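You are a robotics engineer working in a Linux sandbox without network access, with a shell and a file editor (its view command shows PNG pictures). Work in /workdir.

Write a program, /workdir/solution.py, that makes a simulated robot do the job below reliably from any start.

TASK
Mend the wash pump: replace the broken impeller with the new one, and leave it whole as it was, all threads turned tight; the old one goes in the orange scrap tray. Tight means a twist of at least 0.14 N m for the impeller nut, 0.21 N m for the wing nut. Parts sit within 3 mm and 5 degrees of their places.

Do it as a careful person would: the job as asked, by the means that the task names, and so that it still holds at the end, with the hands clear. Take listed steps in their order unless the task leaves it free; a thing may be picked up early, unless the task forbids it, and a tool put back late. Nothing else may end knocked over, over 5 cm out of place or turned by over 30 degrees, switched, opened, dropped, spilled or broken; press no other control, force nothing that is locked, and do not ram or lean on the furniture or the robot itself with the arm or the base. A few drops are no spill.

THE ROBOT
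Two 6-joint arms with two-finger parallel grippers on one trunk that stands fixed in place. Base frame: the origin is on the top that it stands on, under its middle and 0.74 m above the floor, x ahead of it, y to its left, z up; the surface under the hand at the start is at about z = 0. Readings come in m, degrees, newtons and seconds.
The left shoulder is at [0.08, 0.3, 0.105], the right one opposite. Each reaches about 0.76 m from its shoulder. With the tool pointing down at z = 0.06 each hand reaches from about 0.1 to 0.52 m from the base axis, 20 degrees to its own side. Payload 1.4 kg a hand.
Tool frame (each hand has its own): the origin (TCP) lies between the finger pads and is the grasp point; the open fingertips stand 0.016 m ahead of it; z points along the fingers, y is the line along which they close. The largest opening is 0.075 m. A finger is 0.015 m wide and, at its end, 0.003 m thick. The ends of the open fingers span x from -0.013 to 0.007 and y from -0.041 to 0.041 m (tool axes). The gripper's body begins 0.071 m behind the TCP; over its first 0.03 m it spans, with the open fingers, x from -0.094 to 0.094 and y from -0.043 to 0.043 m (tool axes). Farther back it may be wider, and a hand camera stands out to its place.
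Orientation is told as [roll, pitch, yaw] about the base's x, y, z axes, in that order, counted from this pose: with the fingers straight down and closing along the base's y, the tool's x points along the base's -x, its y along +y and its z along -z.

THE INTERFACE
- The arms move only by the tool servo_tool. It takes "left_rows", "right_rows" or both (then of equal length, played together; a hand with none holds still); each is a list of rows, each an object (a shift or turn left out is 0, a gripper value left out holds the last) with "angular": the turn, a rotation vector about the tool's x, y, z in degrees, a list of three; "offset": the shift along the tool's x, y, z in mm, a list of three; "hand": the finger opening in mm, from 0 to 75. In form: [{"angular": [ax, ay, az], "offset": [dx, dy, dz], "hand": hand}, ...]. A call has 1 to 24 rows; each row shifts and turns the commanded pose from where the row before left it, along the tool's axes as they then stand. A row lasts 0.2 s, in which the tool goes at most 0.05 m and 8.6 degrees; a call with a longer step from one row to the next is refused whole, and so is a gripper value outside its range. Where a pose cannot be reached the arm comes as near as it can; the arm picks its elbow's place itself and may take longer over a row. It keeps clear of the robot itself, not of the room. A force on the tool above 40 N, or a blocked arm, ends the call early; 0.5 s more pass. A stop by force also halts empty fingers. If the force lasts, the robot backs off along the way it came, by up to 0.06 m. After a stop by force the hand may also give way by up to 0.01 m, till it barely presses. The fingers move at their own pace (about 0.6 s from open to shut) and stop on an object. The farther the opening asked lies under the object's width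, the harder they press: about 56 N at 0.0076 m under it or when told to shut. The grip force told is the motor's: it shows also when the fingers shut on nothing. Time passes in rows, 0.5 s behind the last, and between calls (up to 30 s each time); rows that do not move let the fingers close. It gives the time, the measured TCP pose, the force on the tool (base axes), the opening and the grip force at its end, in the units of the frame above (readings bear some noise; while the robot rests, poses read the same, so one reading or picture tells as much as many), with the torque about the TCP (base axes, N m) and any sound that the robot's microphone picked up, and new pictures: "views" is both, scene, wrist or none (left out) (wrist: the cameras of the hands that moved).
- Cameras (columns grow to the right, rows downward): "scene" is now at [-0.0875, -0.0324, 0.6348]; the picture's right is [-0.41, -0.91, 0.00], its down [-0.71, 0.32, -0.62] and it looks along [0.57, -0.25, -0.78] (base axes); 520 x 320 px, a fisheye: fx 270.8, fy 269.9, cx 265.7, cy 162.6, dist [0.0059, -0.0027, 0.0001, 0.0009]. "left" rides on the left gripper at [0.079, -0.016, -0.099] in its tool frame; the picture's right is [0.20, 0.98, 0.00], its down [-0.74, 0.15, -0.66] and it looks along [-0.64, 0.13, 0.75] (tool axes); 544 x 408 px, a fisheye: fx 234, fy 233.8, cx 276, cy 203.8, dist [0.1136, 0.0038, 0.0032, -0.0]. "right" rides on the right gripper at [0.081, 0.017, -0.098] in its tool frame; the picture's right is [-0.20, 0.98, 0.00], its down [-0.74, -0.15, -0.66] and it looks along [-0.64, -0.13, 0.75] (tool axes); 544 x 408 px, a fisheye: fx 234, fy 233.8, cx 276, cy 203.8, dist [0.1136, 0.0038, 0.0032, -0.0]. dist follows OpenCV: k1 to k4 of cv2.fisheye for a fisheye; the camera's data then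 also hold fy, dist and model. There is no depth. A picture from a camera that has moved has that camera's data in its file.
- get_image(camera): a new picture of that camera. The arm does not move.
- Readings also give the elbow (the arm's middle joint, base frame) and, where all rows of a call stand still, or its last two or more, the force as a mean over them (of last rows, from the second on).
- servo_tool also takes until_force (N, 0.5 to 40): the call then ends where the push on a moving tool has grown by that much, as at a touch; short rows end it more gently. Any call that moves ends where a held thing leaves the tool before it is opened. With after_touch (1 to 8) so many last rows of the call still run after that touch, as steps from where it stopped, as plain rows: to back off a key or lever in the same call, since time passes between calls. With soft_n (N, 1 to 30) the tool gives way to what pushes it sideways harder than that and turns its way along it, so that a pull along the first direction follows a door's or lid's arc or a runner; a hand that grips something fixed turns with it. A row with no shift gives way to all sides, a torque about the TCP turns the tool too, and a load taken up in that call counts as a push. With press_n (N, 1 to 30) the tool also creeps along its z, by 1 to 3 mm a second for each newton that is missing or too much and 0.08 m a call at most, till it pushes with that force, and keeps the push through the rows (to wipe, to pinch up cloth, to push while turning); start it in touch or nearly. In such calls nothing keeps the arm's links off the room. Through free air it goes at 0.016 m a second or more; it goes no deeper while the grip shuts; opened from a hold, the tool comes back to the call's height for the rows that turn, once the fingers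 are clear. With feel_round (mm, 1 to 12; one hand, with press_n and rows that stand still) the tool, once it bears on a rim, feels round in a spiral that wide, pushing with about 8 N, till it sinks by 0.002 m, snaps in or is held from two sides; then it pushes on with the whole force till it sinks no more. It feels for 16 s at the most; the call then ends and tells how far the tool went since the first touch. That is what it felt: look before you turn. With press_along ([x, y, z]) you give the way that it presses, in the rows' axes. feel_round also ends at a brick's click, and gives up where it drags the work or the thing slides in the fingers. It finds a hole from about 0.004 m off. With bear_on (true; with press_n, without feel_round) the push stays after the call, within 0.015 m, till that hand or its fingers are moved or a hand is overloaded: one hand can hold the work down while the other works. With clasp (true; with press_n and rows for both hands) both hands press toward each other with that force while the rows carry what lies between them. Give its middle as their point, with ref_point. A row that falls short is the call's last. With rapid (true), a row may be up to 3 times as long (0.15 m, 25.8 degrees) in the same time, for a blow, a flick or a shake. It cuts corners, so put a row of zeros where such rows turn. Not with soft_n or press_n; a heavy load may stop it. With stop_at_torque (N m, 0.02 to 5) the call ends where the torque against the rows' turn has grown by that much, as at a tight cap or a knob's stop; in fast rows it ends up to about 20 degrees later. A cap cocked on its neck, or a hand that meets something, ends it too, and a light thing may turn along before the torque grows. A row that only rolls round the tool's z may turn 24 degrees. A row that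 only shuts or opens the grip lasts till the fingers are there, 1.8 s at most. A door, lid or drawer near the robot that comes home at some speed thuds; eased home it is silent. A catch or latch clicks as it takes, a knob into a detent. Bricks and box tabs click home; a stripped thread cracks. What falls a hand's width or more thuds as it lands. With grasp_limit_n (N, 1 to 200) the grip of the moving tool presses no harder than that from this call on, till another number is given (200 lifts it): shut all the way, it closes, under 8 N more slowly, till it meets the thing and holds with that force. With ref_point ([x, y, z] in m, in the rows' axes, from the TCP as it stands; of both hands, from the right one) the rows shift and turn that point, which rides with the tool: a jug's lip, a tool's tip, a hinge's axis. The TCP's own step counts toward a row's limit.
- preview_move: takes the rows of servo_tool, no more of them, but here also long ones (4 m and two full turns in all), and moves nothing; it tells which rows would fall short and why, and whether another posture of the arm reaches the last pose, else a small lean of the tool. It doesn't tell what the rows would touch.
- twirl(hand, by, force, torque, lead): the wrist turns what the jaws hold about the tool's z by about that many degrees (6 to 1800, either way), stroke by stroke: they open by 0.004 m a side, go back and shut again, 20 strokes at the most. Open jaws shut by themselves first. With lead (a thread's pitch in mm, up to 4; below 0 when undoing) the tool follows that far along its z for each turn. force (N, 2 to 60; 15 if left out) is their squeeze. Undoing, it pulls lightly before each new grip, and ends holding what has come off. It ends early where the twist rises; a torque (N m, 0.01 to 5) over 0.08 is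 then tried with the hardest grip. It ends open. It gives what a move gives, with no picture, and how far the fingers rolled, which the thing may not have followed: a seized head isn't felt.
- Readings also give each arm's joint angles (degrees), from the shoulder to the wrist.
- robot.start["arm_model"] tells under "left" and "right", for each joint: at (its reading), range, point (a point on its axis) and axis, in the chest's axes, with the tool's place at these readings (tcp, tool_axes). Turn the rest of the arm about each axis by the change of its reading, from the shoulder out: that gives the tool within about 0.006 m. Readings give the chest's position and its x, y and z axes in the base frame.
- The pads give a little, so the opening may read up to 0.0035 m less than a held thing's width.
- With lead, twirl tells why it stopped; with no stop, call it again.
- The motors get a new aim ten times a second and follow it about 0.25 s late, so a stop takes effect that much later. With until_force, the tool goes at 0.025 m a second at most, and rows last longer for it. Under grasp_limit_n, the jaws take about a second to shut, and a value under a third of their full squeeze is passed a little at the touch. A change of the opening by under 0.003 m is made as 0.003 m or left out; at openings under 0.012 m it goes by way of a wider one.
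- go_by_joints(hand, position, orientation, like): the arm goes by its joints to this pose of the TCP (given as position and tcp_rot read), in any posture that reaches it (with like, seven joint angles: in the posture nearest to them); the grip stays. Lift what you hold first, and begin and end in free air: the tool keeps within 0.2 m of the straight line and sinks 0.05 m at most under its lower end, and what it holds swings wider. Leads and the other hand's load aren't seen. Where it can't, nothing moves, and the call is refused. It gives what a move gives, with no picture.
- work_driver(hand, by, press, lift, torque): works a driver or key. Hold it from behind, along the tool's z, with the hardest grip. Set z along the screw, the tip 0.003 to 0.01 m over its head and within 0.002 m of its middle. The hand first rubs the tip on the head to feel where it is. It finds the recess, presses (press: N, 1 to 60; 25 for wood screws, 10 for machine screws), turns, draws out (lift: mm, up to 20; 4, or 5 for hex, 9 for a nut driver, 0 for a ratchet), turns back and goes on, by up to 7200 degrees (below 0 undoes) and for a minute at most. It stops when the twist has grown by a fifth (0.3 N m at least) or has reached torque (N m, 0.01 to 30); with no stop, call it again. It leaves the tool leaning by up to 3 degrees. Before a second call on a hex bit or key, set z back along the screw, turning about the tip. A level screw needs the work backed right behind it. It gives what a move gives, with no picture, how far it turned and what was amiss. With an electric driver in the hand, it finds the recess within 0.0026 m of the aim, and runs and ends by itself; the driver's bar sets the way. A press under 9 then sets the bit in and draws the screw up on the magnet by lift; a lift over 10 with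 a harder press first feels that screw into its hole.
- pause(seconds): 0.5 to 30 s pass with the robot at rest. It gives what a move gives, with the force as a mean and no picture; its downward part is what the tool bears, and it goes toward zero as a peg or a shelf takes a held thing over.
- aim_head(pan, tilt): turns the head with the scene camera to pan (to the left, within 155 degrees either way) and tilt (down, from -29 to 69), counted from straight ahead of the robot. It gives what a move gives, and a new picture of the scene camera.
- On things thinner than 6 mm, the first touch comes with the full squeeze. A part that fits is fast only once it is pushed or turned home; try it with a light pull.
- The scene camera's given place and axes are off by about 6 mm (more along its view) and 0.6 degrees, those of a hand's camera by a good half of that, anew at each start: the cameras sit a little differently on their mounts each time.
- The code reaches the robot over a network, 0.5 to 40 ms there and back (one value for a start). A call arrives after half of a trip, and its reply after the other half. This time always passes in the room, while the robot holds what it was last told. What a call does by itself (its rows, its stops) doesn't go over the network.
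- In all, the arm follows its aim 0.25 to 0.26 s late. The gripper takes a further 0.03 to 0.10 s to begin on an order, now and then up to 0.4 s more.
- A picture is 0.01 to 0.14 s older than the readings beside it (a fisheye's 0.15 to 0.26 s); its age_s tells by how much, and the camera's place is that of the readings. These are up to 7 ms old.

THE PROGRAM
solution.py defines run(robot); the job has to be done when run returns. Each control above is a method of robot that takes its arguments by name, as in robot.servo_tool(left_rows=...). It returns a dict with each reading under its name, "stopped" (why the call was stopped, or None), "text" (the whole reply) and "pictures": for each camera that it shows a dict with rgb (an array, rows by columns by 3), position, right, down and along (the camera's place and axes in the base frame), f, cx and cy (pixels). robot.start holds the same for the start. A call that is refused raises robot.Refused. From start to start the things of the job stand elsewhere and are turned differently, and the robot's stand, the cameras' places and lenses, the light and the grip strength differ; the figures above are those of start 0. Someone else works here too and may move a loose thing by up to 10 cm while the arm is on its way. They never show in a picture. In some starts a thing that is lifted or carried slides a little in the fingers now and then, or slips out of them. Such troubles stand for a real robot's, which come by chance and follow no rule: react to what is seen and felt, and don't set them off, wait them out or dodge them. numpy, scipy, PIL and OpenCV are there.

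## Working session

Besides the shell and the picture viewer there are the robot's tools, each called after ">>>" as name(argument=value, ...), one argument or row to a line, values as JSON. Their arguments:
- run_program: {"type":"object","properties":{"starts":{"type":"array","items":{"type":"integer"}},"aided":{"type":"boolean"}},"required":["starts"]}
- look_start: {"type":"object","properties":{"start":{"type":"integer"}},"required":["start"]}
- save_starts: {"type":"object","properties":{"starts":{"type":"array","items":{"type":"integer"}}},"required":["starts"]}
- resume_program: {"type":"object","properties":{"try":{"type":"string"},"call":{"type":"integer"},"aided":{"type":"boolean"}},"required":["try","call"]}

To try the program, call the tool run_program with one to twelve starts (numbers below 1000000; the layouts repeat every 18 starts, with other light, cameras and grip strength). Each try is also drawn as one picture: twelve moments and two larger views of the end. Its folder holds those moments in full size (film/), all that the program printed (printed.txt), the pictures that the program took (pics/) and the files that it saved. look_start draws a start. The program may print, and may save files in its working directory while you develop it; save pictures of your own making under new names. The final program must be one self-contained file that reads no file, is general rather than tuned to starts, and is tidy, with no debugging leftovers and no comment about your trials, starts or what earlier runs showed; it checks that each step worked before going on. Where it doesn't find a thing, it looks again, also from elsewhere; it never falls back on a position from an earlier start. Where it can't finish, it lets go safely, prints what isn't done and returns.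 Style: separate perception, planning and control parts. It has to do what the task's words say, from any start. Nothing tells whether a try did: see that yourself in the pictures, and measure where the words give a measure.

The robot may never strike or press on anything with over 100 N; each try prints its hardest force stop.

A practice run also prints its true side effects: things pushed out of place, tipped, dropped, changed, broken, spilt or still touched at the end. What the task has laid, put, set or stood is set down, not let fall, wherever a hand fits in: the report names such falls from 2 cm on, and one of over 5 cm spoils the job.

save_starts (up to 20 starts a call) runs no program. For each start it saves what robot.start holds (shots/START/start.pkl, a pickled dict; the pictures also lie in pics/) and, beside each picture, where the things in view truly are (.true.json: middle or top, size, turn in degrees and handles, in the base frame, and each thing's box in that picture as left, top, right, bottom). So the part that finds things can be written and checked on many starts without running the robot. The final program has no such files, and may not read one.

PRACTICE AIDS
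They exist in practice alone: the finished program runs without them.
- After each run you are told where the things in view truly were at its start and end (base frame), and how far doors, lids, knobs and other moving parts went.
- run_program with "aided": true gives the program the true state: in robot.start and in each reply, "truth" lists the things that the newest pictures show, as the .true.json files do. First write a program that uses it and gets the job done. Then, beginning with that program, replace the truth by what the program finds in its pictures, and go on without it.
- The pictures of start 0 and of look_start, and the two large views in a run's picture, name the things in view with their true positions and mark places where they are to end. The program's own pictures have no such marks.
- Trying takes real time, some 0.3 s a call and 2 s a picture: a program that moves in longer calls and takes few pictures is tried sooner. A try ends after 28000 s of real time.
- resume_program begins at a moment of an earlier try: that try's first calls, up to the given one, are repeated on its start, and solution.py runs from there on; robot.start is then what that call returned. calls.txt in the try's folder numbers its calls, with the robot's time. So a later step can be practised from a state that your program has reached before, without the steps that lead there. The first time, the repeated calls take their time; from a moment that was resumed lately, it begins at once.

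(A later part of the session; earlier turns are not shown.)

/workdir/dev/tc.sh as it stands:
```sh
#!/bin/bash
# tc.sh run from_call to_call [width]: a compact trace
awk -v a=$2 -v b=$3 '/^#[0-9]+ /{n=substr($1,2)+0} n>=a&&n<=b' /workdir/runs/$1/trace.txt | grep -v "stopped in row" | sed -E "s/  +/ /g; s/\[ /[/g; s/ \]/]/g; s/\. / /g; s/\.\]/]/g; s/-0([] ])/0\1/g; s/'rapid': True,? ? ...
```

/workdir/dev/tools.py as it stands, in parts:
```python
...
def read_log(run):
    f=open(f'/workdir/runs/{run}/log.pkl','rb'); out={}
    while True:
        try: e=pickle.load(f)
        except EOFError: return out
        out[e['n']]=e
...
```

>>> run_program(
  starts=[20,21,22,25,31,32,34,36],
  aided=true,
)

```text
start 20: the program ran to its end; ended at 1271 s after 672 calls; force stops 0; side effects: none; picture: runs/014_start20/film.png
truly, at the start (base frame, m): new impeller middle [0.289, -0.155, 0.015], turned 44.0 degrees; guide ring middle [0.26, 0.0, 0.091], turned -90.0 degrees; pump housing middle [0.253, 0.0, 0.104], turned -90.0 degrees; wing nut middle [0.32, 0.0, 0.12], turned -90.0 degrees; wing nut middle [0.226, 0.049, 0.12], turned -90.0 degrees; wing nut middle [0.226, -0.049, 0.12], turned -90.0 degrees; scrap top [0.25, -0.31, 0.012], turned -90.0 degrees; orange scrap tray middle [0.25, -0.31, 0.019], turned -90.0 degrees; teal t-shirt middle [0.311, -0.567, 0.032], its own corners (two of the hem, then the upper outer ends) [[0.315, -0.646, 0.001], [0.307, -0.574, 0.001], [0.409, -0.518, 0.001], [0.234, -0.622, 0.001]], the middle of its top edge [0.333, -0.483, 0.005], 21% lying open; wash pump motor middle [0.26, 0.0, 0.065], turned -90.0 degrees; green parts board middle [0.27, 0.0, 0.004], turned -90.0 degrees; pump leaflet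 middle [0.6, -0.013, 0.133], turned -89.0 degrees
truly, at the end (base frame, m): new impeller middle [0.26, 0.0, 0.085], turned 7.0 degrees; guide ring middle [0.26, 0.0, 0.091], turned -92.0 degrees; pump housing middle [0.254, 0.001, 0.104], turned -90.0 degrees; impeller nut middle [0.26, 0.001, 0.099], turned 61.0 degrees; wing nut middle [0.32, 0.0, 0.12], turned 24.0 degrees; wing nut middle [0.226, 0.05, 0.12], turned 16.0 degrees; wing nut middle [0.226, -0.049, 0.12], turned 127.0 degrees; broken impeller middle [0.25, -0.31, 0.019], turned -104.0 degrees; scrap top [0.25, -0.31, 0.012], turned -90.0 degrees; teal t-shirt middle [0.311, -0.567, 0.032], its own corners (two of the hem, then the upper outer ends) [[0.315, -0.646, 0.001], [0.307, -0.574, 0.001], [0.409, -0.518, 0.001], [0.234, -0.622, 0.001]], the middle of its top edge [0.333, -0.483, 0.005], 21% lying open; orange scrap tray middle [0.25, -0.31, 0.019], turned -90.0 degrees
The pump is mended.
t 1271 calls 672 cpu 60

start 21: the program ran to its end; ended at 1320 s after 695 calls; force stops 0; side effects: none; picture: runs/014_start21/film.png
truly, at the start (base frame, m): new impeller middle [0.14, -0.174, 0.015], turned 14.0 degrees; guide ring middle [0.26, 0.0, 0.091], turned -90.0 degrees; pump housing middle [0.253, 0.0, 0.104], turned -90.0 degrees; wing nut middle [0.32, 0.0, 0.12], turned -90.0 degrees; wing nut middle [0.226, 0.049, 0.12], turned -90.0 degrees; wing nut middle [0.226, -0.049, 0.12], turned -90.0 degrees; scrap top [0.269, -0.258, 0.012], turned 36.0 degrees; orange scrap tray middle [0.269, -0.258, 0.019], turned 36.0 degrees; teal t-shirt middle [0.311, -0.567, 0.032], its own corners (two of the hem, then the upper outer ends) [[0.315, -0.646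, 0.001], [0.307, -0.574, 0.001], [0.409, -0.518, 0.001], [0.234, -0.622, 0.001]], the middle of its top edge [0.333, -0.483, 0.005], 21% lying open; wash pump motor middle [0.26, 0.0, 0.065], turned -90.0 degrees; green parts board middle [0.27, 0.0, 0.004], turned -90.0 degrees; pump leaflet middle [0.603, 0.003, 0.133], turned -90.0 degrees
truly, at the end (base frame, m): guide ring middle [0.259, 0.001, 0.091], turned -90.0 degrees; pump housing middle [0.253, 0.0, 0.104], turned -90.0 degrees; impeller nut middle [0.26, 0.0, 0.099], turned 56.0 degrees; wing nut middle [0.32, 0.0, 0.12], turned 123.0 degrees; wing nut middle [0.226, 0.05, 0.12], turned 14.0 degrees; wing nut middle [0.225, -0.048, 0.12], turned 129.0 degrees; broken impeller middle [0.268, -0.254, 0.019], turned -151.0 degrees; scrap top [0.269, -0.258, 0.012], turned 36.0 degrees; teal t-shirt middle [0.311, -0.567, 0.032], its own corners (two of the hem, then the upper outer ends) [[0.315, -0.646, 0.001], [0.307, -0.574, 0.001], [0.409, -0.518, 0.001], [0.234, -0.622, 0.001]], the middle of its top edge [0.333, -0.483, 0.005], 21% lying open; orange scrap tray middle [0.269, -0.258, 0.019], turned 36.0 degrees
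The pump is mended.
t 1320 calls 695 cpu 61

start 22: the program ran to its end; ended at 441 s after 220 calls; force stops 0; side effects: wp housing is still touched; picture: runs/014_start22/film.png
truly, at the start (base frame, m): new impeller middle [0.132, -0.069, 0.015], turned -125.0 degrees; guide ring middle [0.26, 0.0, 0.091], turned -90.0 degrees; pump housing middle [0.253, 0.0, 0.104], turned -90.0 degrees; wing nut middle [0.32, 0.0, 0.12], turned -90.0 degrees; wing nut middle [0.226, 0.049, 0.12], turned -90.0 degrees; wing nut middle [0.226, -0.049, 0.12], turned -90.0 degrees; scrap top [0.25, -0.31, 0.012], turned -90.0 degrees; orange scrap tray middle [0.25, -0.31, 0.019], turned -90.0 degrees; teal t-shirt middle [0.311, -0.567, 0.032], its own corners (two of the hem, then the upper outer ends) [[0.315, -0.646, 0.001], [0.307, -0.574, 0.001], [0.409, -0.518, 0.001], [0.234, -0.622, 0.001]], the middle of its top edge [0.333, -0.483, 0.005], 21% lying open; pump leaflet middle [0.596, 0.024, 0.133], turned -91.0 degrees; wash pump motor middle [0.26, 0.0, 0.065], turned -90.0 degrees; green parts board middle [0.27, 0.0, 0.004], turned -90.0 degrees
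truly, at the end (base frame, m): new impeller middle [0.132, -0.069, 0.015], turned -125.0 degrees; guide ring middle [0.26, 0.0, 0.091], turned -90.0 degrees; pump housing middle [0.21, -0.505, 0.155], turned 159.0 degrees; impeller nut middle [0.26, 0.0, 0.099], turned -90.0 degrees; wing nut middle [0.363, 0.157, 0.018], turned -45.0 degrees; wing nut middle [0.364, 0.231, 0.018], turned -34.0 degrees; scrap top [0.25, -0.31, 0.012], turned -90.0 degrees; teal t-shirt middle [0.311, -0.567, 0.032], its own corners (two of the hem, then the upper outer ends) [[0.315, -0.646, 0.001], [0.307, -0.574, 0.001], [0.409, -0.518, 0.001], [0.234, -0.622, 0.001]], the middle of its top edge [0.333, -0.483, 0.005], 21% lying open; orange scrap tray middle [0.25, -0.31, 0.019], turned -90.0 degrees
Trying to take off the housing: the housing cannot be brought to its place.
Trying to take off the housing: the housing cannot be brought to its place.
Trying to take off the housing: the housing cannot be brought to its place.
Trying to take off the housing: the housing cannot be brought to its place.
Trying to set down the housing: the housing cannot be brought to its place.
Trying to set down the housing: the housing cannot be brought to its place.
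Trying to set down the housing: the housing cannot be brought to its place.
Trying to set down the housing: the housing cannot be brought to its place.
Not done: take off the housing; take off the guide ring; take off the impeller nut; put the old impeller in the tray; fit the new impeller; fit the impeller nut; fit the guide ring; fit the housing; fit the wing nut; fit the wing nut; fit the wing nut; take the hands away.
t 441 calls 220 cpu 32

start 25: the program ran to its end; ended at 1285 s after 687 calls; force stops 0; side effects: none; picture: runs/014_start25/film.png
truly, at the start (base frame, m): new impeller middle [0.244, -0.212, 0.015], turned -5.0 degrees; guide ring middle [0.26, 0.0, 0.091], turned -90.0 degrees; pump housing middle [0.253, 0.0, 0.104], turned -90.0 degrees; wing nut middle [0.32, 0.0, 0.12], turned -90.0 degrees; wing nut middle [0.226, 0.049, 0.12], turned -90.0 degrees; wing nut middle [0.226, -0.049, 0.12], turned -90.0 degrees; scrap top [0.25, -0.31, 0.012], turned -90.0 degrees; orange scrap tray middle [0.25, -0.31, 0.019], turned -90.0 degrees; teal t-shirt middle [0.311, -0.567, 0.032], its own corners (two of the hem, then the upper outer ends) [[0.315, -0.646, 0.001], [0.307, -0.574, 0.001], [0.409, -0.518, 0.001], [0.234, -0.622, 0.001]], the middle of its top edge [0.333, -0.483, 0.005], 21% lying open; wash pump motor middle [0.26, 0.0, 0.065], turned -90.0 degrees; green parts board middle [0.27, 0.0, 0.004], turned -90.0 degrees; pump leaflet middle [0.595, 0.0, 0.133], turned -90.0 degrees
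truly, at the end (base frame, m): guide ring middle [0.26, 0.001, 0.091], turned -91.0 degrees; pump housing middle [0.254, 0.0, 0.104], turned -90.0 degrees; impeller nut middle [0.261, 0.0, 0.099], turned 49.0 degrees; wing nut middle [0.321, 0.0, 0.12], turned 124.0 degrees; wing nut middle [0.227, 0.05, 0.12], turned 15.0 degrees; wing nut middle [0.226, -0.048, 0.12], turned 132.0 degrees; broken impeller middle [0.25, -0.309, 0.019], turned -104.0 degrees; scrap top [0.25, -0.31, 0.012], turned -90.0 degrees; teal t-shirt middle [0.311, -0.567, 0.032], its own corners (two of the hem, then the upper outer ends) [[0.315, -0.646, 0.001], [0.307, -0.574, 0.001], [0.409, -0.518, 0.001], [0.234, -0.622, 0.001]], the middle of its top edge [0.333, -0.483, 0.005], 21% lying open; orange scrap tray middle [0.25, -0.31, 0.019], turned -90.0 degrees
The pump is mended.
t 1285 calls 687 cpu 61

start 31: the program ran to its end; ended at 830 s after 441 calls; force stops 0; side effects: none; picture: runs/014_start31/film.png
truly, at the start (base frame, m): new impeller middle [0.228, -0.179, 0.015], turned -29.0 degrees; guide ring middle [0.26, -0.05, 0.091], turned -90.0 degrees; pump housing middle [0.253, -0.05, 0.104], turned -90.0 degrees; wing nut middle [0.32, -0.05, 0.12], turned -90.0 degrees; wing nut middle [0.226, -0.001, 0.12], turned -90.0 degrees; wing nut middle [0.226, -0.099, 0.12], turned -90.0 degrees; scrap top [0.25, -0.36, 0.012], turned -90.0 degrees; orange scrap tray middle [0.25, -0.36, 0.019], turned -90.0 degrees; pump leaflet middle [0.598, -0.138, 0.133], turned -91.0 degrees; wash pump motor middle [0.26, -0.05, 0.065], turned -90.0 degrees; green parts board middle [0.27, -0.05, 0.004], turned -90.0 degrees; teal t-shirt middle [0.311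, -0.617, 0.032], its own corners (two of the hem, then the upper outer ends) [[0.315, -0.696, 0.001], [0.307, -0.624, 0.001], [0.409, -0.568, 0.001], [0.234, -0.672, 0.001]], the middle of its top edge [0.333, -0.533, 0.005], 21% lying open
truly, at the end (base frame, m): new impeller middle [0.259, -0.05, 0.085], turned 3.0 degrees; guide ring middle [0.347, 0.185, 0.025], turned 68.0 degrees; pump housing middle [0.236, 0.121, 0.038], turned -90.0 degrees; impeller nut middle [0.26, -0.05, 0.099], turned 59.0 degrees; wing nut middle [0.375, -0.19, 0.018], turned -2.0 degrees; wing nut middle [0.377, -0.25, 0.018], turned -13.0 degrees; wing nut middle [0.377, -0.31, 0.018], turned -23.0 degrees; broken impeller middle [0.249, -0.361, 0.019], turned -113.0 degrees; scrap top [0.25, -0.361, 0.012], turned -90.0 degrees; teal t-shirt middle [0.311, -0.617, 0.032], its own corners (two of the hem, then the upper outer ends) [[0.315, -0.696, 0.001], [0.307, -0.624, 0.001], [0.409, -0.568, 0.001], [0.234, -0.672, 0.001]], the middle of its top edge [0.333, -0.533, 0.005], 21% lying open; orange scrap tray middle [0.25, -0.361, 0.019], turned -90.0 degrees
Trying to fit the guide ring: there is no clear way for the left arm.
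Trying to fit the guide ring: there is no clear way for the left arm.
Trying to fit the guide ring: there is no clear way for the left arm.
Trying to fit the guide ring: there is no clear way for the left arm.
Not done: fit the guide ring; fit the housing; fit the wing nut; fit the wing nut; fit the wing nut; take the hands away.
t 830 calls 441 cpu 46

start 32: the program ran to its end; ended at 430 s after 216 calls; force stops 7, the hardest at 66 N; side effects: wp motor was pushed out of place; wp housing is still touched; picture: runs/014_start32/film.png
truly, at the start (base frame, m): new impeller middle [0.113, -0.094, 0.012], turned 128.0 degrees; guide ring middle [0.26, 0.0, 0.091], turned -90.0 degrees; pump housing middle [0.253, 0.0, 0.104], turned -90.0 degrees; wing nut middle [0.32, 0.0, 0.12], turned -90.0 degrees; wing nut middle [0.226, 0.049, 0.12], turned -90.0 degrees; wing nut middle [0.226, -0.049, 0.12], turned -90.0 degrees; scrap top [0.25, -0.31, 0.012], turned -90.0 degrees; orange scrap tray middle [0.25, -0.31, 0.019], turned -90.0 degrees; teal t-shirt middle [0.311, -0.567, 0.032], its own corners (two of the hem, then the upper outer ends) [[0.315, -0.646, 0.001], [0.307, -0.574, 0.001], [0.409, -0.518, 0.001], [0.234, -0.622, 0.001]], the middle of its top edge [0.333, -0.483, 0.005], 21% lying open; pump leaflet middle [0.596, 0.021, 0.133], turned -91.0 degrees; wash pump motor middle [0.26, 0.0, 0.065], turned -90.0 degrees; green parts board middle [0.27, 0.0, 0.004], turned -90.0 degrees
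truly, at the end (base frame, m): new impeller middle [0.113, -0.094, 0.012], turned 128.0 degrees; guide ring middle [0.214, 0.526, 0.138], turned 39.0 degrees; pump housing middle [0.219, 0.522, 0.155], turned 39.0 degrees; impeller nut middle [0.214, 0.527, 0.145], turned 39.0 degrees; wing nut middle [0.178, 0.574, 0.169], turned -169.0 degrees; wing nut middle [0.367, 0.171, 0.018], turned 136.0 degrees; wing nut middle [0.365, -0.175, 0.018], turned 1.0 degrees; scrap top [0.25, -0.31, 0.012], turned -90.0 degrees; wash pump motor middle [0.211, 0.525, 0.111], turned 39.0 degrees; teal t-shirt middle [0.311, -0.567, 0.032], its own corners (two of the hem, then the upper outer ends) [[0.315, -0.646, 0.001], [0.307, -0.574, 0.001], [0.409, -0.518, 0.001], [0.234, -0.622, 0.001]], the middle of its top edge [0.333, -0.483, 0.005], 21% lying open; orange scrap tray middle [0.25, -0.31, 0.019], turned -90.0 degrees
Trying to take off the wing nut: the fingers do not get hold of the wing nut.
Trying to take off the housing: the housing is stuck.
Trying to take off the housing: the left arm was stopped on its way.
Trying to take off the housing: the left arm was stopped on its way.
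Trying to take off the housing: the left arm was stopped on its way.
Trying to set down the housing: the left arm was stopped on its way.
Trying to set down the housing: the left arm was stopped on its way.
Trying to set down the housing: the left arm was stopped on its way.
Trying to set down the housing: the left arm was stopped on its way.
Not done: take off the housing; take off the guide ring; take off the impeller nut; put the old impeller in the tray; fit the new impeller; fit the impeller nut; fit the guide ring; fit the housing; fit the wing nut; fit the wing nut; fit the wing nut; take the hands away.
t 430 calls 216 cpu 38

start 34: the program ran to its end; ended at 1235 s after 659 calls; force stops 0; side effects: none; picture: runs/014_start34/film.png
truly, at the start (base frame, m): new impeller middle [0.277, -0.107, 0.015], turned -112.0 degrees; guide ring middle [0.26, 0.05, 0.091], turned -90.0 degrees; pump housing middle [0.253, 0.05, 0.104], turned -90.0 degrees; wing nut middle [0.32, 0.05, 0.12], turned -90.0 degrees; wing nut middle [0.226, 0.099, 0.12], turned -90.0 degrees; wing nut middle [0.226, 0.001, 0.12], turned -90.0 degrees; scrap top [0.25, -0.26, 0.012], turned -90.0 degrees; orange scrap tray middle [0.25, -0.26, 0.019], turned -90.0 degrees; teal t-shirt middle [0.311, -0.517, 0.032], its own corners (two of the hem, then the upper outer ends) [[0.315, -0.596, 0.001], [0.307, -0.524, 0.001], [0.409, -0.468, 0.001], [0.234, -0.572, 0.001]], the middle of its top edge [0.333, -0.433, 0.005], 21% lying open; wash pump motor middle [0.26, 0.05, 0.065], turned -90.0 degrees; green parts board middle [0.27, 0.05, 0.004], turned -90.0 degrees; pump leaflet middle [0.597, 0.058, 0.133], turned -92.0 degrees
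truly, at the end (base frame, m): new impeller middle [0.26, 0.05, 0.085], turned 12.0 degrees; guide ring middle [0.26, 0.05, 0.091], turned -90.0 degrees; pump housing middle [0.254, 0.05, 0.104], turned -91.0 degrees; impeller nut middle [0.26, 0.05, 0.099], turned 60.0 degrees; wing nut middle [0.32, 0.05, 0.12], turned 30.0 degrees; wing nut middle [0.226, 0.1, 0.12], turned 22.0 degrees; wing nut middle [0.225, 0.001, 0.12], turned 9.0 degrees; broken impeller middle [0.25, -0.259, 0.019], turned 131.0 degrees; scrap top [0.25, -0.26, 0.012], turned -90.0 degrees; teal t-shirt middle [0.311, -0.517, 0.032], its own corners (two of the hem, then the upper outer ends) [[0.315, -0.596, 0.001], [0.307, -0.524, 0.001], [0.409, -0.468, 0.001], [0.234, -0.572, 0.001]], the middle of its top edge [0.333, -0.433, 0.005], 21% lying open; orange scrap tray middle [0.25, -0.26, 0.019], turned -90.0 degrees
The pump is mended.
t 1235 calls 659 cpu 60

start 36: the program ran to its end; ended at 1305 s after 676 calls; force stops 0; side effects: none; picture: runs/014_start36/film.png
truly, at the start (base frame, m): new impeller middle [0.222, -0.261, 0.015], turned 57.0 degrees; pump housing middle [0.253, -0.1, 0.104], turned -90.0 degrees; wing nut middle [0.32, -0.1, 0.12], turned -90.0 degrees; wing nut middle [0.226, -0.051, 0.12], turned -90.0 degrees; wing nut middle [0.226, -0.149, 0.12], turned -90.0 degrees; scrap top [0.229, -0.386, 0.012], turned 171.0 degrees; orange scrap tray middle [0.229, -0.386, 0.019], turned 171.0 degrees; wash pump motor middle [0.26, -0.1, 0.065], turned -90.0 degrees; pump leaflet middle [0.602, -0.124, 0.133], turned -90.0 degrees; green parts board middle [0.27, -0.1, 0.004], turned -90.0 degrees; teal t-shirt middle [0.311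, -0.667, 0.032], its own corners (two of the hem, then the upper outer ends) [[0.315, -0.746, 0.001], [0.307, -0.674, 0.001], [0.409, -0.618, 0.001], [0.234, -0.722, 0.001]], the middle of its top edge [0.333, -0.583, 0.005], 21% lying open
truly, at the end (base frame, m): guide ring middle [0.26, -0.1, 0.091], turned -89.0 degrees; pump housing middle [0.252, -0.1, 0.104], turned -90.0 degrees; impeller nut middle [0.26, -0.1, 0.099], turned 70.0 degrees; wing nut middle [0.32, -0.099, 0.12], turned 113.0 degrees; wing nut middle [0.225, -0.051, 0.12], turned 127.0 degrees; wing nut middle [0.225, -0.149, 0.12], turned 113.0 degrees; broken impeller middle [0.229, -0.385, 0.019], turned -117.0 degrees; scrap top [0.229, -0.386, 0.012], turned 171.0 degrees; orange scrap tray middle [0.229, -0.386, 0.019], turned 171.0 degrees; teal t-shirt middle [0.311, -0.667, 0.032], its own corners (two of the hem, then the upper outer ends) [[0.315, -0.746, 0.001], [0.307, -0.674, 0.001], [0.409, -0.618, 0.001], [0.234, -0.722, 0.001]], the middle of its top edge [0.333, -0.583, 0.005], 21% lying open; wash pump motor middle [0.26, -0.1, 0.065], turned -90.0 degrees
The pump is mended.
t 1305 calls 676 cpu 63
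```

View /workdir/runs/014_start20/film.png

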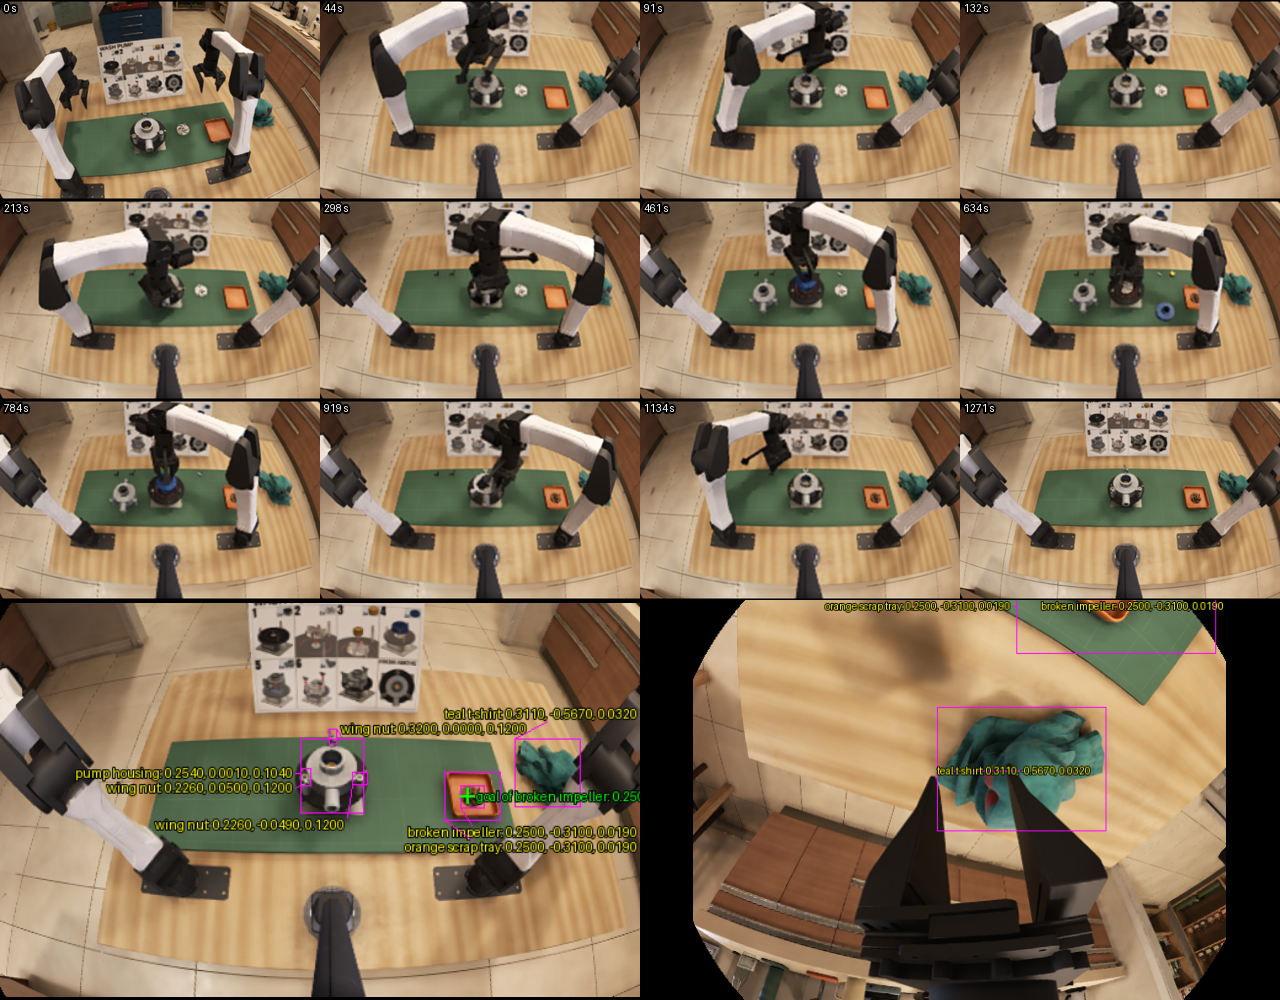

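```bash
cd /workdir; grep -n "======\|TROUBLE" runs/014_start32/trace.txt | head -12; n=$(grep -m1 -B30 TROUBLE runs/014_start32/trace.txt | grep -o '^#[0-9]*' | tail -1 | tr -d '#'); echo $n; dev/tc.sh 014_start32 $((n-14)) $((n+14)) 240
```

```text
1:====== step 0 find the pump at call 0 t 0 cpu 0
7:====== step 1 learn how the hands are off at call 3 t 9 cpu 10
53:====== step 2 take off the wing nut at call 38 t 75 cpu 18
82:!!!!!! TROUBLE <run_path>.Trouble: the fingers do not get hold of the wing nut
102:====== step 3 take off the wing nut at call 70 t 138 cpu 25
186:====== step 4 take off the wing nut at call 126 t 250 cpu 32
263:====== step 5 take off the housing at call 179 t 362 cpu 35
283:!!!!!! TROUBLE <run_path>.Trouble: the housing is stuck
287:!!!!!! TROUBLE <run_path>.Trouble: the left arm was stopped on its way
291:!!!!!! TROUBLE <run_path>.Trouble: the left arm was stopped on its way
295:!!!!!! TROUBLE <run_path>.Trouble: the left arm was stopped on its way
297:====== step 5 set down the housing at call 202 t 406 cpu 37
58

#44 r 3r p[322.1 2.4 126.7] yaw -251.4 lean 0.0 lag[-1.4 0.7 3] trim[0.1 -0.1 -1.1 0.2 0.1 0] F[1.5 3.5 1.2] T[0.01 -0.01 0.03] o 42.0 g 0
#45 r 3r p[321.2 3.7 129.6] yaw -251.1 lean 0.4 lag[-0.4 -0.6 -0.2] trim[-1.3 0.6 1.9 0.2 0.1 0.3] F[0.7 1.5 0] T[0.04 -0.03 -0.02] o 42.0 g 0
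#46 r 3r [10.4] p[320 3.5 129.7] yaw -250.9 lean 0.4 lag[0.9 -0.4 0.2] trim[-1.3 0.6 1.9 0.2 0.1 0.3] F[-0.8 -2.4 -0.2] T[0.07 -0.26 0.06] o 13.3 g 24
#47 r 5r [0.0] p[321.2 2.3 129.7] yaw -221.5 lean 0.5 lag[-0.1 0.7 0.8] trim[0 0 1.9 0 0 0] F[-1.8 -3.9 -6.1] T[0.18 -0.34 -0.02] o 12.9 g 51 twist 90.0 unwound 0.085 | true [320 0 110] yaw -62.0 tilt 0 offseat [0 0 0]
#48 r 11r [42.0] p[340.4 1.9 129.7] yaw -40.4 lean 5.3 lag[-19.6 1.1 -2.4] trim[0 0 1.9 0 0 0] F[5.8 -4.2 0.5] T[0.11 -0.02 0.2] o 41.8 g 0
 see@49 motor ok 0.68 n230 d[-2.9 1.7 -0.2 0.1 0.1 0.1] /0.69 at [260 3 8.1] yaw 0.8 tilt 0.0 | true [260 0 8] yaw -90.0 tilt 0
#50 r 3r p[316.4 5.6 129.7] yaw -40.2 lean 1.2 lag[3.5 -1.6 0.3] trim[-6 0.6 0.9 0.9 1.5 0.4] F[0.2 -0.3 -0.9] T[-0.02 -0.06 0.01] o 42.0 g 0
#51 r 10r [0.0] p[332.3 12.1 132.1] yaw -220.3 lean 3.3 lag[-12.8 -7.3 -4.2] trim[0 0 0.9 0 0 0] F[7.5 3.4 0.6] T[-0.15 0.27 -0.02] o 13.1 g 51 twist 90.1 unwound 0.585 | true [333 10 112] yaw 120.0 tilt 1 offseat [-1.76 -0.06 2]
#52 r 10r [42.0] p[323.7 12.8 130.4] yaw -40.2 lean 1.8 lag[-3.5 -9 -1.5] trim[0 0 0.9 0 0 0] F[1.8 4.3 0.9] T[0.05 -0.01 0.05] o 42.4 g 1
#53 r 10r [10.4] p[343.6 10.3 133.7] yaw -220.6 lean 6.1 lag[-23 -5.3 -6.2] trim[0 0 0.3 0 0 0] F[10.3 2 -0.2] T[0 -0.02 -0.1] o 12.9 g 23 twist 90.0 unwound 1.085 | true [339 13 113] yaw -61.0 tilt 1 offseat [-0.77 0.83 3]
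#54 r 10r [42.0] p[329.3 17.1 131.5] yaw -40.3 lean 3.8 lag[-9 -13.2 -3.7] trim[0 0 0.3 0 0 0] F[2.9 4.6 0.4] T[0.06 -0.02 0.09] o 42.2 g 0
#55 r 10r [10.4] p[344.2 20.1 132.7] yaw -220.6 lean 6.7 lag[-23.6 -15.1 -6.1] trim[0 0 -1.1 0 0 0] F[9 4.3 -0.1] T[0.13 0.05 -0.14] o 28.1 g 51 twist 90.0 unwound 1.585 | true [340 23 113] yaw 72.0 tilt 1 offseat [-0.97 0.13 3]
#56 r 4r [42.0] p[337.1 7.2 132.8] yaw -249.4 lean 4.4 lag[-16.8 -2.8 -4.1] trim[0 0 -1.1 0 0 0] F[3.7 -3.2 -2.1] T[0.04 -0.06 0.02] o 41.8 g 0
#57 r 3r [10.4] p[334.4 7.2 132.9] yaw -249.9 lean 3.6 lag[-14.1 -2.9 -3.7] trim[0 0 -2.8 0 0 0] F[1.9 -2.8 -0.5] T[0.02 -0.09 -0.01] o 11.0 g 2
#58 r 3r [42.0] p[336 7.5 133.2] yaw -250.2 lean 4.4 lag[-15.7 -3.2 -4.5] trim[0 0 -2.8 0 0 0] F[4.8 1.5 5.2] T[-0.04 0.16 -0.08] o 41.6 g 0
!!!!!! TROUBLE <run_path>.Trouble: the fingers do not get hold of the wing nut
#59 r 3r [57.6] p[342.6 11 134.6] yaw -249.8 lean 6.1 lag[-22.2 -6.4 -7.1] trim[0 0 -2.8 0 0 0] F[6.2 1.6 5.4] T[-0.08 0.2 -0.08] o 56.8 g 0
#60 r 6r p[335.6 27.9 178.6] yaw -250.6 lean 9.8 lag[-15.6 -24.1 -2.3] trim[0 0 -2.8 0 0 0] F[-0.1 -0.2 -1.4] T[0.4 -0.28 0.02] o 57.6 g 0
#62 r 25r p[209.7 -512.4 183.4] yaw -54.6 lean 0.2 lag[-0.8 -0.9 1.7] F[0.6 -1.7 1.3] T[-0.02 0.01 0.03] o 57.6 g 0
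#63 l 23r [75.0] p[308.4 12.5 189.9] yaw -48.7 lean 12.0 lag[3.7 0.5 -0.3] F[-1.4 0.9 -0.7] T[0.03 0.05 -0.01] o 75.0 g 0
 see@64 motor NO 0.10 n274 d[-0.1 0.4 0 0 0 0] /0.21 col 0.74 at [260 3 8.1] yaw 0.8 tilt 0.0 | true [288 -2 8] yaw -64.0 tilt 0
 search@64 wing nut NO (array([320 , 3.83, 111.63]), 180) at [320 3.8 111.6] yaw -58.7 tilt 0.0 0.8s 
#65 l 12r [75.0] p[312.5 10.5 189.6] yaw -118.0 lean 9.0 lag[-0.1 2 0.3] F[0.5 -0.4 -0.2] T[0 0.02 0.02] o 75.0 g 0
 see@66 motor NO 0.14 n296 d[0.3 -0.5 0.1 0 0 0] /0.19 col 0.86 at [260 3 8.1] yaw 0.8 tilt 0.0 | true [288 -2 8] yaw -64.0 tilt 0
 search@66 wing nut NO (array([320 , 3.83, 111.63]), 180) at [320 3.8 111.6] yaw -58.7 tilt 0.0 0.8s 
#67 l 22r [75.0] p[312.9 12.7 189.9] yaw 21.0 lean 8.8 lag[-0.6 -0.2 0] F[-0.9 0.2 -0.5] T[-0.01 -0.01 0] o 75.0 g 0
 see@68 motor NO 0.10 n273 d[-0.6 0 0.1 0 0 -0.1] /0.15 col 0.80 at [260 3 8.1] yaw 0.8 tilt 0.0 | true [288 -2 8] yaw -64.0 tilt 0
 search@68 wing nut NO (array([320 , 3.83, 111.63]), 180) at [320 3.8 111.6] yaw -58.7 tilt 0.0 0.8s 
#69 l 10r [75.0] p[339.2 95.8 189.5] yaw -35.6 lean 8.7 lag[1.5 1 0.4] F[2.2 -1.6 0.9] T[0 0.02 0.02] o 75.0 g 0
 see@70 motor NO 0.12 n296 d[-0.4 -0.2 0 0 0 0] /0.14 col 0.71 at [260 3 8.1] yaw 0.8 tilt 0.0 | true [288 -2 8] yaw -64.0 tilt 0
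 search@70 wing nut ok (array([350, 90, 0]), 180) at [504.1 127.6 8] yaw -6.2 tilt 1.9 0.8s | true [342 24 111] yaw 88.0 tilt 0
====== step 3 take off the wing nut at call 70 t 138 cpu 25
 plan wing nut -> on_board: left yaw 73 pitch 0 0.1s
#71 l 8r [42.0] p[223.2 51 167.5] yaw -70.5 lean 1.2 lag[1.7 0.8 -1.5] F[0 -1.2 1] T[0 0 0.02] o 42.0 g 0
 see@72 motor NO 0.15 n212 d[-0.3 -0.3 0 0 0 0] /0.22 col 0.88 at [260 3 8.1] yaw 0.8 tilt 0.0 | true [288 -2 8] yaw -64.0 tilt 0
 search@72 motor ok (array([260.01, 3 , 8.06]), 135) at [289.1 1.7 8] yaw 27.1 tilt 0.1 3.0s | true [288 -2 8] yaw -64.0 tilt 0
 plan wing nut -> on_board: left yaw -261 pitch 0 0.1s
```

```bash
cd /workdir; dev/tc.sh 014_start32 20 46 250 | grep -v see@; python3 - <<'E'
import sys; sys.path.insert(0,'dev')
from tools import *
import numpy as np
L=read_log('014_start32')
for n in range(44,61):
    r=L[n]['r']
    if 'right_joint angles' in r: print(n,r['t'],r['right_joint angles'],r['right_elbow'],r['left_position'],[k for k in r if 'stop' in k or 'row' in k or 'sound' in k])
E
sed -n 44,50p runs/014_start32/calls.txt | cut -c1-200; ls runs/014_start32/film
```

```text
#21 l 21r p[208 513.7 184.4] yaw 55.2 lean 4.3 lag[1.1 -1.7 0.3] F[0.4 1.5 0.7] T[0.01 0.01 0.01] o 75.0 g 0
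#22 r 11r [45.0] p[311.6 -296.8 177.6] yaw -0.6 lean 6.3 lag[-12.2 -3.4 2.4] F[1.9 -0.2 0.4] T[-0.01 -0.2 -0.03] o 45.0 g 0
#23 r 3r [45.0] p[311.6 -296.8 177.6] yaw -0.6 lean 6.3 lag[-12.2 -3.4 2.4] F[1.9 0 0.3] T[0 -0.2 -0.02] o 45.0 g 0
 fingers@24 ok 0.91 n96 d[-0.4 1.1 0.8 0.5 0 0.1]
#25 r 3r [15.0] p[310.5 -297.3 177.3] yaw -0.4 lean 6.2 lag[-11.1 -2.9 2.7] F[0.9 0.2 -0.9] T[0 -0.18 -0.02] o 15.0 g 0
 fingers@26 ok 0.79 n96 d[0.1 0.1 0.3 0.1 0.1 0.2]
#27 r 3r [75.0] p[310.5 -297 177.2] yaw -0.2 lean 6.2 lag[-11.1 -3.2 2.8] F[1 0 -0.3] T[0.02 -0.16 -0.02] o 75.0 g 0
 fingers@28 ok 0.91 n96 d[-0.3 -0.1 0.4 0 0.1 0.1]
#29 r 14r [75.0] p[259.7 -1.3 190.3] yaw 56.1 lean 14.0 lag[-11.4 -15.6 -0.4] F[-1.7 -1.1 -2.4] T[0.25 -0.18 -0.05] o 75.0 g 0
#31 r 15r [75.0] p[260.2 1.6 174.4] yaw -23.0 lean 1.9 lag[-5.6 -6.6 -0.7] F[1.1 2.5 0.9] T[0.12 -0.1 0.04] o 75.0 g 0
#33 r 13r [75.0] p[252.9 -7.6 163.6] yaw 56.2 lean 1.6 lag[-3.1 -7 0.3] F[-0.6 -1.7 -1.3] T[0.13 -0.03 -0.04] o 75.0 g 0
#35 r 13r [75.0] p[258 0.8 174.1] yaw -223.8 lean 1.5 lag[-3.2 -7.2 0] F[0.6 1.6 0] T[0.06 -0.03 0] o 75.0 g 0
#37 r 9r [75.0] p[245 -17.7 182.9] yaw 86.8 lean 3.6 lag[-7.1 -14.7 -0.5] F[-0.2 -0.9 -1.8] T[0.22 -0.1 0.02] o 75.0 g 0
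====== step 2 take off the wing nut at call 38 t 75 cpu 18
 plan wing nut -> on_board: right yaw 73 pitch 0 0.1s
#39 r 7r [42.0] p[332.1 23.8 167.1] yaw -251.7 lean 7.8 lag[-11.6 -22.2 -5.5] F[-0.7 -1.5 -2.1] T[0.39 -0.21 0.02] o 42.0 g 0
#41 r 8r {UF: 15} p[320 2.8 131.8] yaw -251.3 lean 0.2 lag[-0.1 -0.1 0.8] F[-0.1 -0.2 -0.6] T[-0.02 0 0.01] o 42.0 g 0
#43 r 3r p[320.2 2.9 130.8] yaw -251.1 lean 0.2 lag[0.6 0.1 -1.1] trim[-0.5 -0.2 0 0 0.1 0.1] F[-1.5 -2.2 -0.8] T[0.02 0.02 -0.03] o 42.0 g 0
#44 r 3r p[322.1 2.4 126.7] yaw -251.4 lean 0.0 lag[-1.4 0.7 3] trim[0.1 -0.1 -1.1 0.2 0.1 0] F[1.5 3.5 1.2] T[0.01 -0.01 0.03] o 42.0 g 0
#45 r 3r p[321.2 3.7 129.6] yaw -251.1 lean 0.4 lag[-0.4 -0.6 -0.2] trim[-1.3 0.6 1.9 0.2 0.1 0.3] F[0.7 1.5 0] T[0.04 -0.03 -0.02] o 42.0 g 0
#46 r 3r [10.4] p[320 3.5 129.7] yaw -250.9 lean 0.4 lag[0.9 -0.4 0.2] trim[-1.3 0.6 1.9 0.2 0.1 0.3] F[-0.8 -2.4 -0.2] T[0.07 -0.26 0.06] o 13.3 g 24
44 82.9 [59.1, 31.0, 0.0, 61.8, 76.7, 92.2, -48.0] [0.1399, -0.166, 0.3308] [0.208, 0.5287, 0.1876] ['stopped']
45 84.0 [59.4, 31.0, 0.0, 61.2, 77.1, 92.1, -48.1] [0.1392, -0.1662, 0.3311] [0.208, 0.5287, 0.1876] ['stopped']
46 85.3 [59.4, 31.5, 0.0, 60.4, 78.1, 91.9, -48.2] [0.14, -0.1639, 0.3299] [0.208, 0.5287, 0.1876] ['stopped']
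47 87.0 [60.7, 26.3, 0.0, 68.3, 75.7, 92.0, -76.3] [0.1271, -0.1811, 0.3421] [0.208, 0.5287, 0.1876] ['stopped']
48 90.0 [47.3, 24.0, 0.0, 71.2, 71.8, 96.4, 89.2] [0.146, -0.206, 0.346] [0.208, 0.5287, 0.1876] ['stopped']
50 91.4 [48.0, 23.7, 0.0, 72.7, 73.7, 90.7, 89.2] [0.144, -0.206, 0.3471] [0.208, 0.5287, 0.1876] ['stopped']
51 94.1 [60.9, 26.2, 0.0, 68.3, 72.6, 94.2, -77.7] [0.126, -0.1812, 0.342] [0.208, 0.5287, 0.1876] ['stopped']
52 96.8 [48.0, 24.3, 0.0, 71.5, 72.4, 91.2, 89.4] [0.146, -0.2041, 0.346] [0.208, 0.5287, 0.1876] ['stopped']
53 99.6 [60.5, 25.9, 0.0, 68.9, 71.0, 96.9, -77.7] [0.1272, -0.1819, 0.342] [0.208, 0.5287, 0.1877] ['stopped']
54 102.3 [48.1, 23.8, 0.0, 72.0, 70.3, 91.7, 89.5] [0.1452, -0.206, 0.347] [0.208, 0.5287, 0.1877] ['stopped']
55 105.1 [60.5, 26.0, 0.0, 68.8, 69.0, 95.4, -77.8] [0.1271, -0.182, 0.342] [0.208, 0.5287, 0.1877] ['stopped']
56 106.6 [59.3, 31.0, 0.0, 60.8, 75.2, 95.5, -50.2] [0.1399, -0.166, 0.331] [0.208, 0.5287, 0.1877] ['stopped']
57 107.9 [59.3, 31.4, 0.0, 60.1, 76.0, 95.0, -49.7] [0.1399, -0.164, 0.33] [0.208, 0.5287, 0.1877] ['stopped']
58 109.4 [59.3, 30.9, 0.0, 60.8, 75.0, 95.3, -49.5] [0.139, -0.166, 0.3321] [0.208, 0.5287, 0.1877] ['stopped']
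59 110.8 [59.2, 31.1, 0.0, 60.4, 74.0, 96.4, -50.0] [0.1399, -0.166, 0.3309] [0.208, 0.5287, 0.1877] ['stopped']
60 112.5 [59.7, 31.3, 0.0, 49.0, 79.6, 93.1, -49.0] [0.1391, -0.1638, 0.3308] [0.208, 0.5286, 0.1877] ['stopped']
44 82.9 s servo_tool
45 84.0 s servo_tool
46 85.3 s servo_tool
47 87.0 s servo_tool
48 90.0 s servo_tool
49 90.0 s get_image
50 91.4 s servo_tool
00_0s.png
01_29s.png
02_49s.png
03_75s.png
04_100s.png
05_128s.png
06_156s.png
07_198s.png
08_248s.png
09_310s.png
10_365s.png
11_430s.png
```

View /workdir/runs/014_start32/film.png

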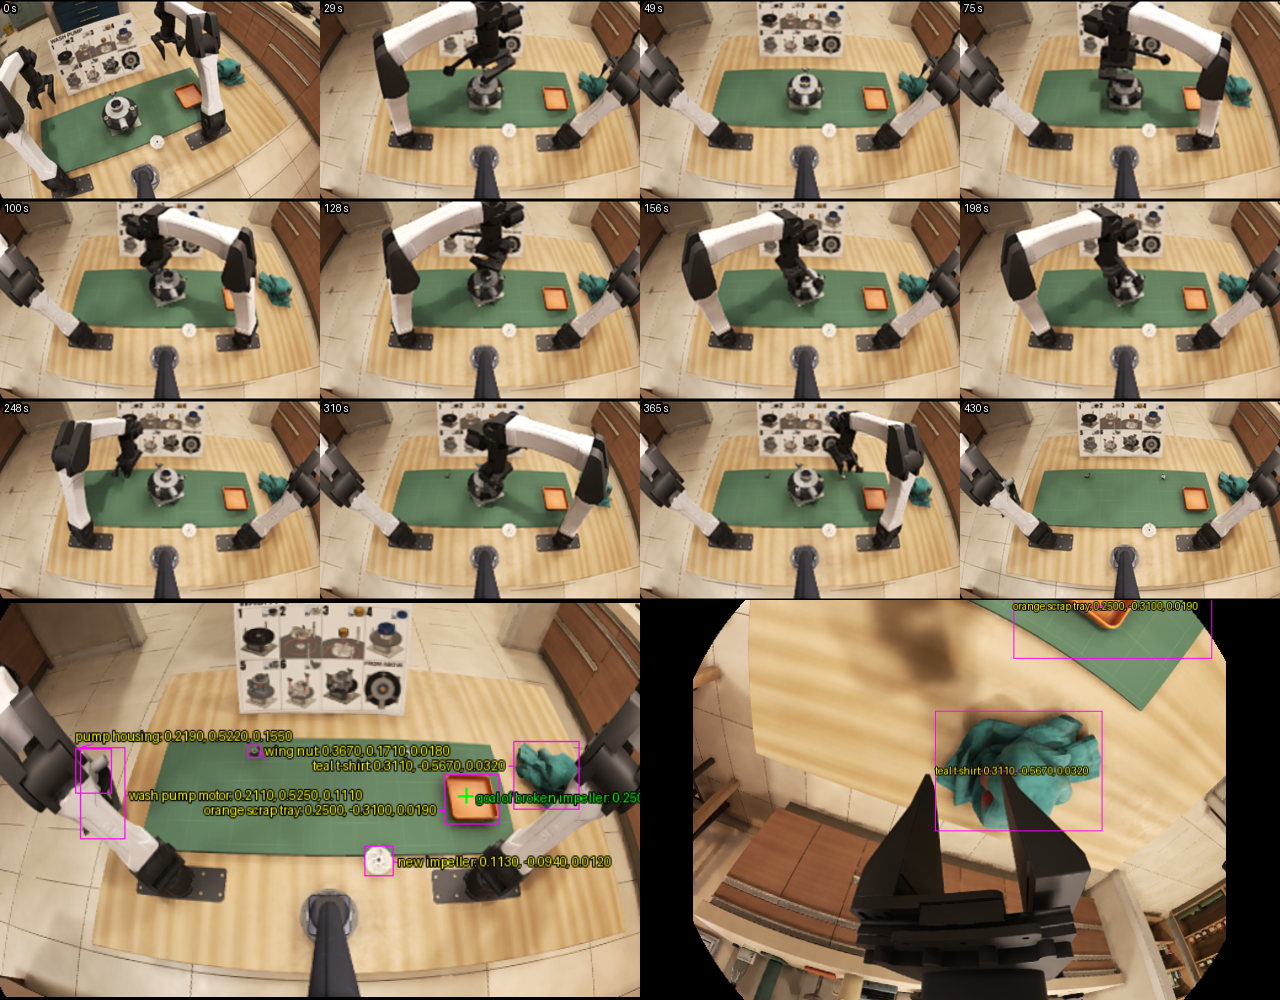

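```bash
cd /workdir && ls && wc -l src/* && cat mk.sh && ls runs | tail -20
```

```text
__pycache__
dev
kin.py
mk.sh
montage.py
pics
runs
shots
solution.py
src
start0
v
  122 src/a_geometry.py
  137 src/b_shapes.py
  138 src/c_parts.py
  185 src/d_vision.py
  225 src/e_belief.py
  221 src/f_world.py
  200 src/g_planning.py
  211 src/h_hand.py
  106 src/i_lookout.py
  155 src/j_nuts.py
  216 src/k_mechanic.py
   95 src/l_job.py
 2011 total
#!/bin/bash
# dev build: sources + given dev files
cd /workdir; cat src/*.py "$@" > solution.py; python3 -m py_compile solution.py && wc -l solution.py
011_start1
011_start5
011_start6
012_start18
012_start19
012_start23
012_start24
012_start30
012_start33
013_start18
013_start19
013_start23
014_start20
014_start21
014_start22
014_start25
014_start31
014_start32
014_start34
014_start36
```

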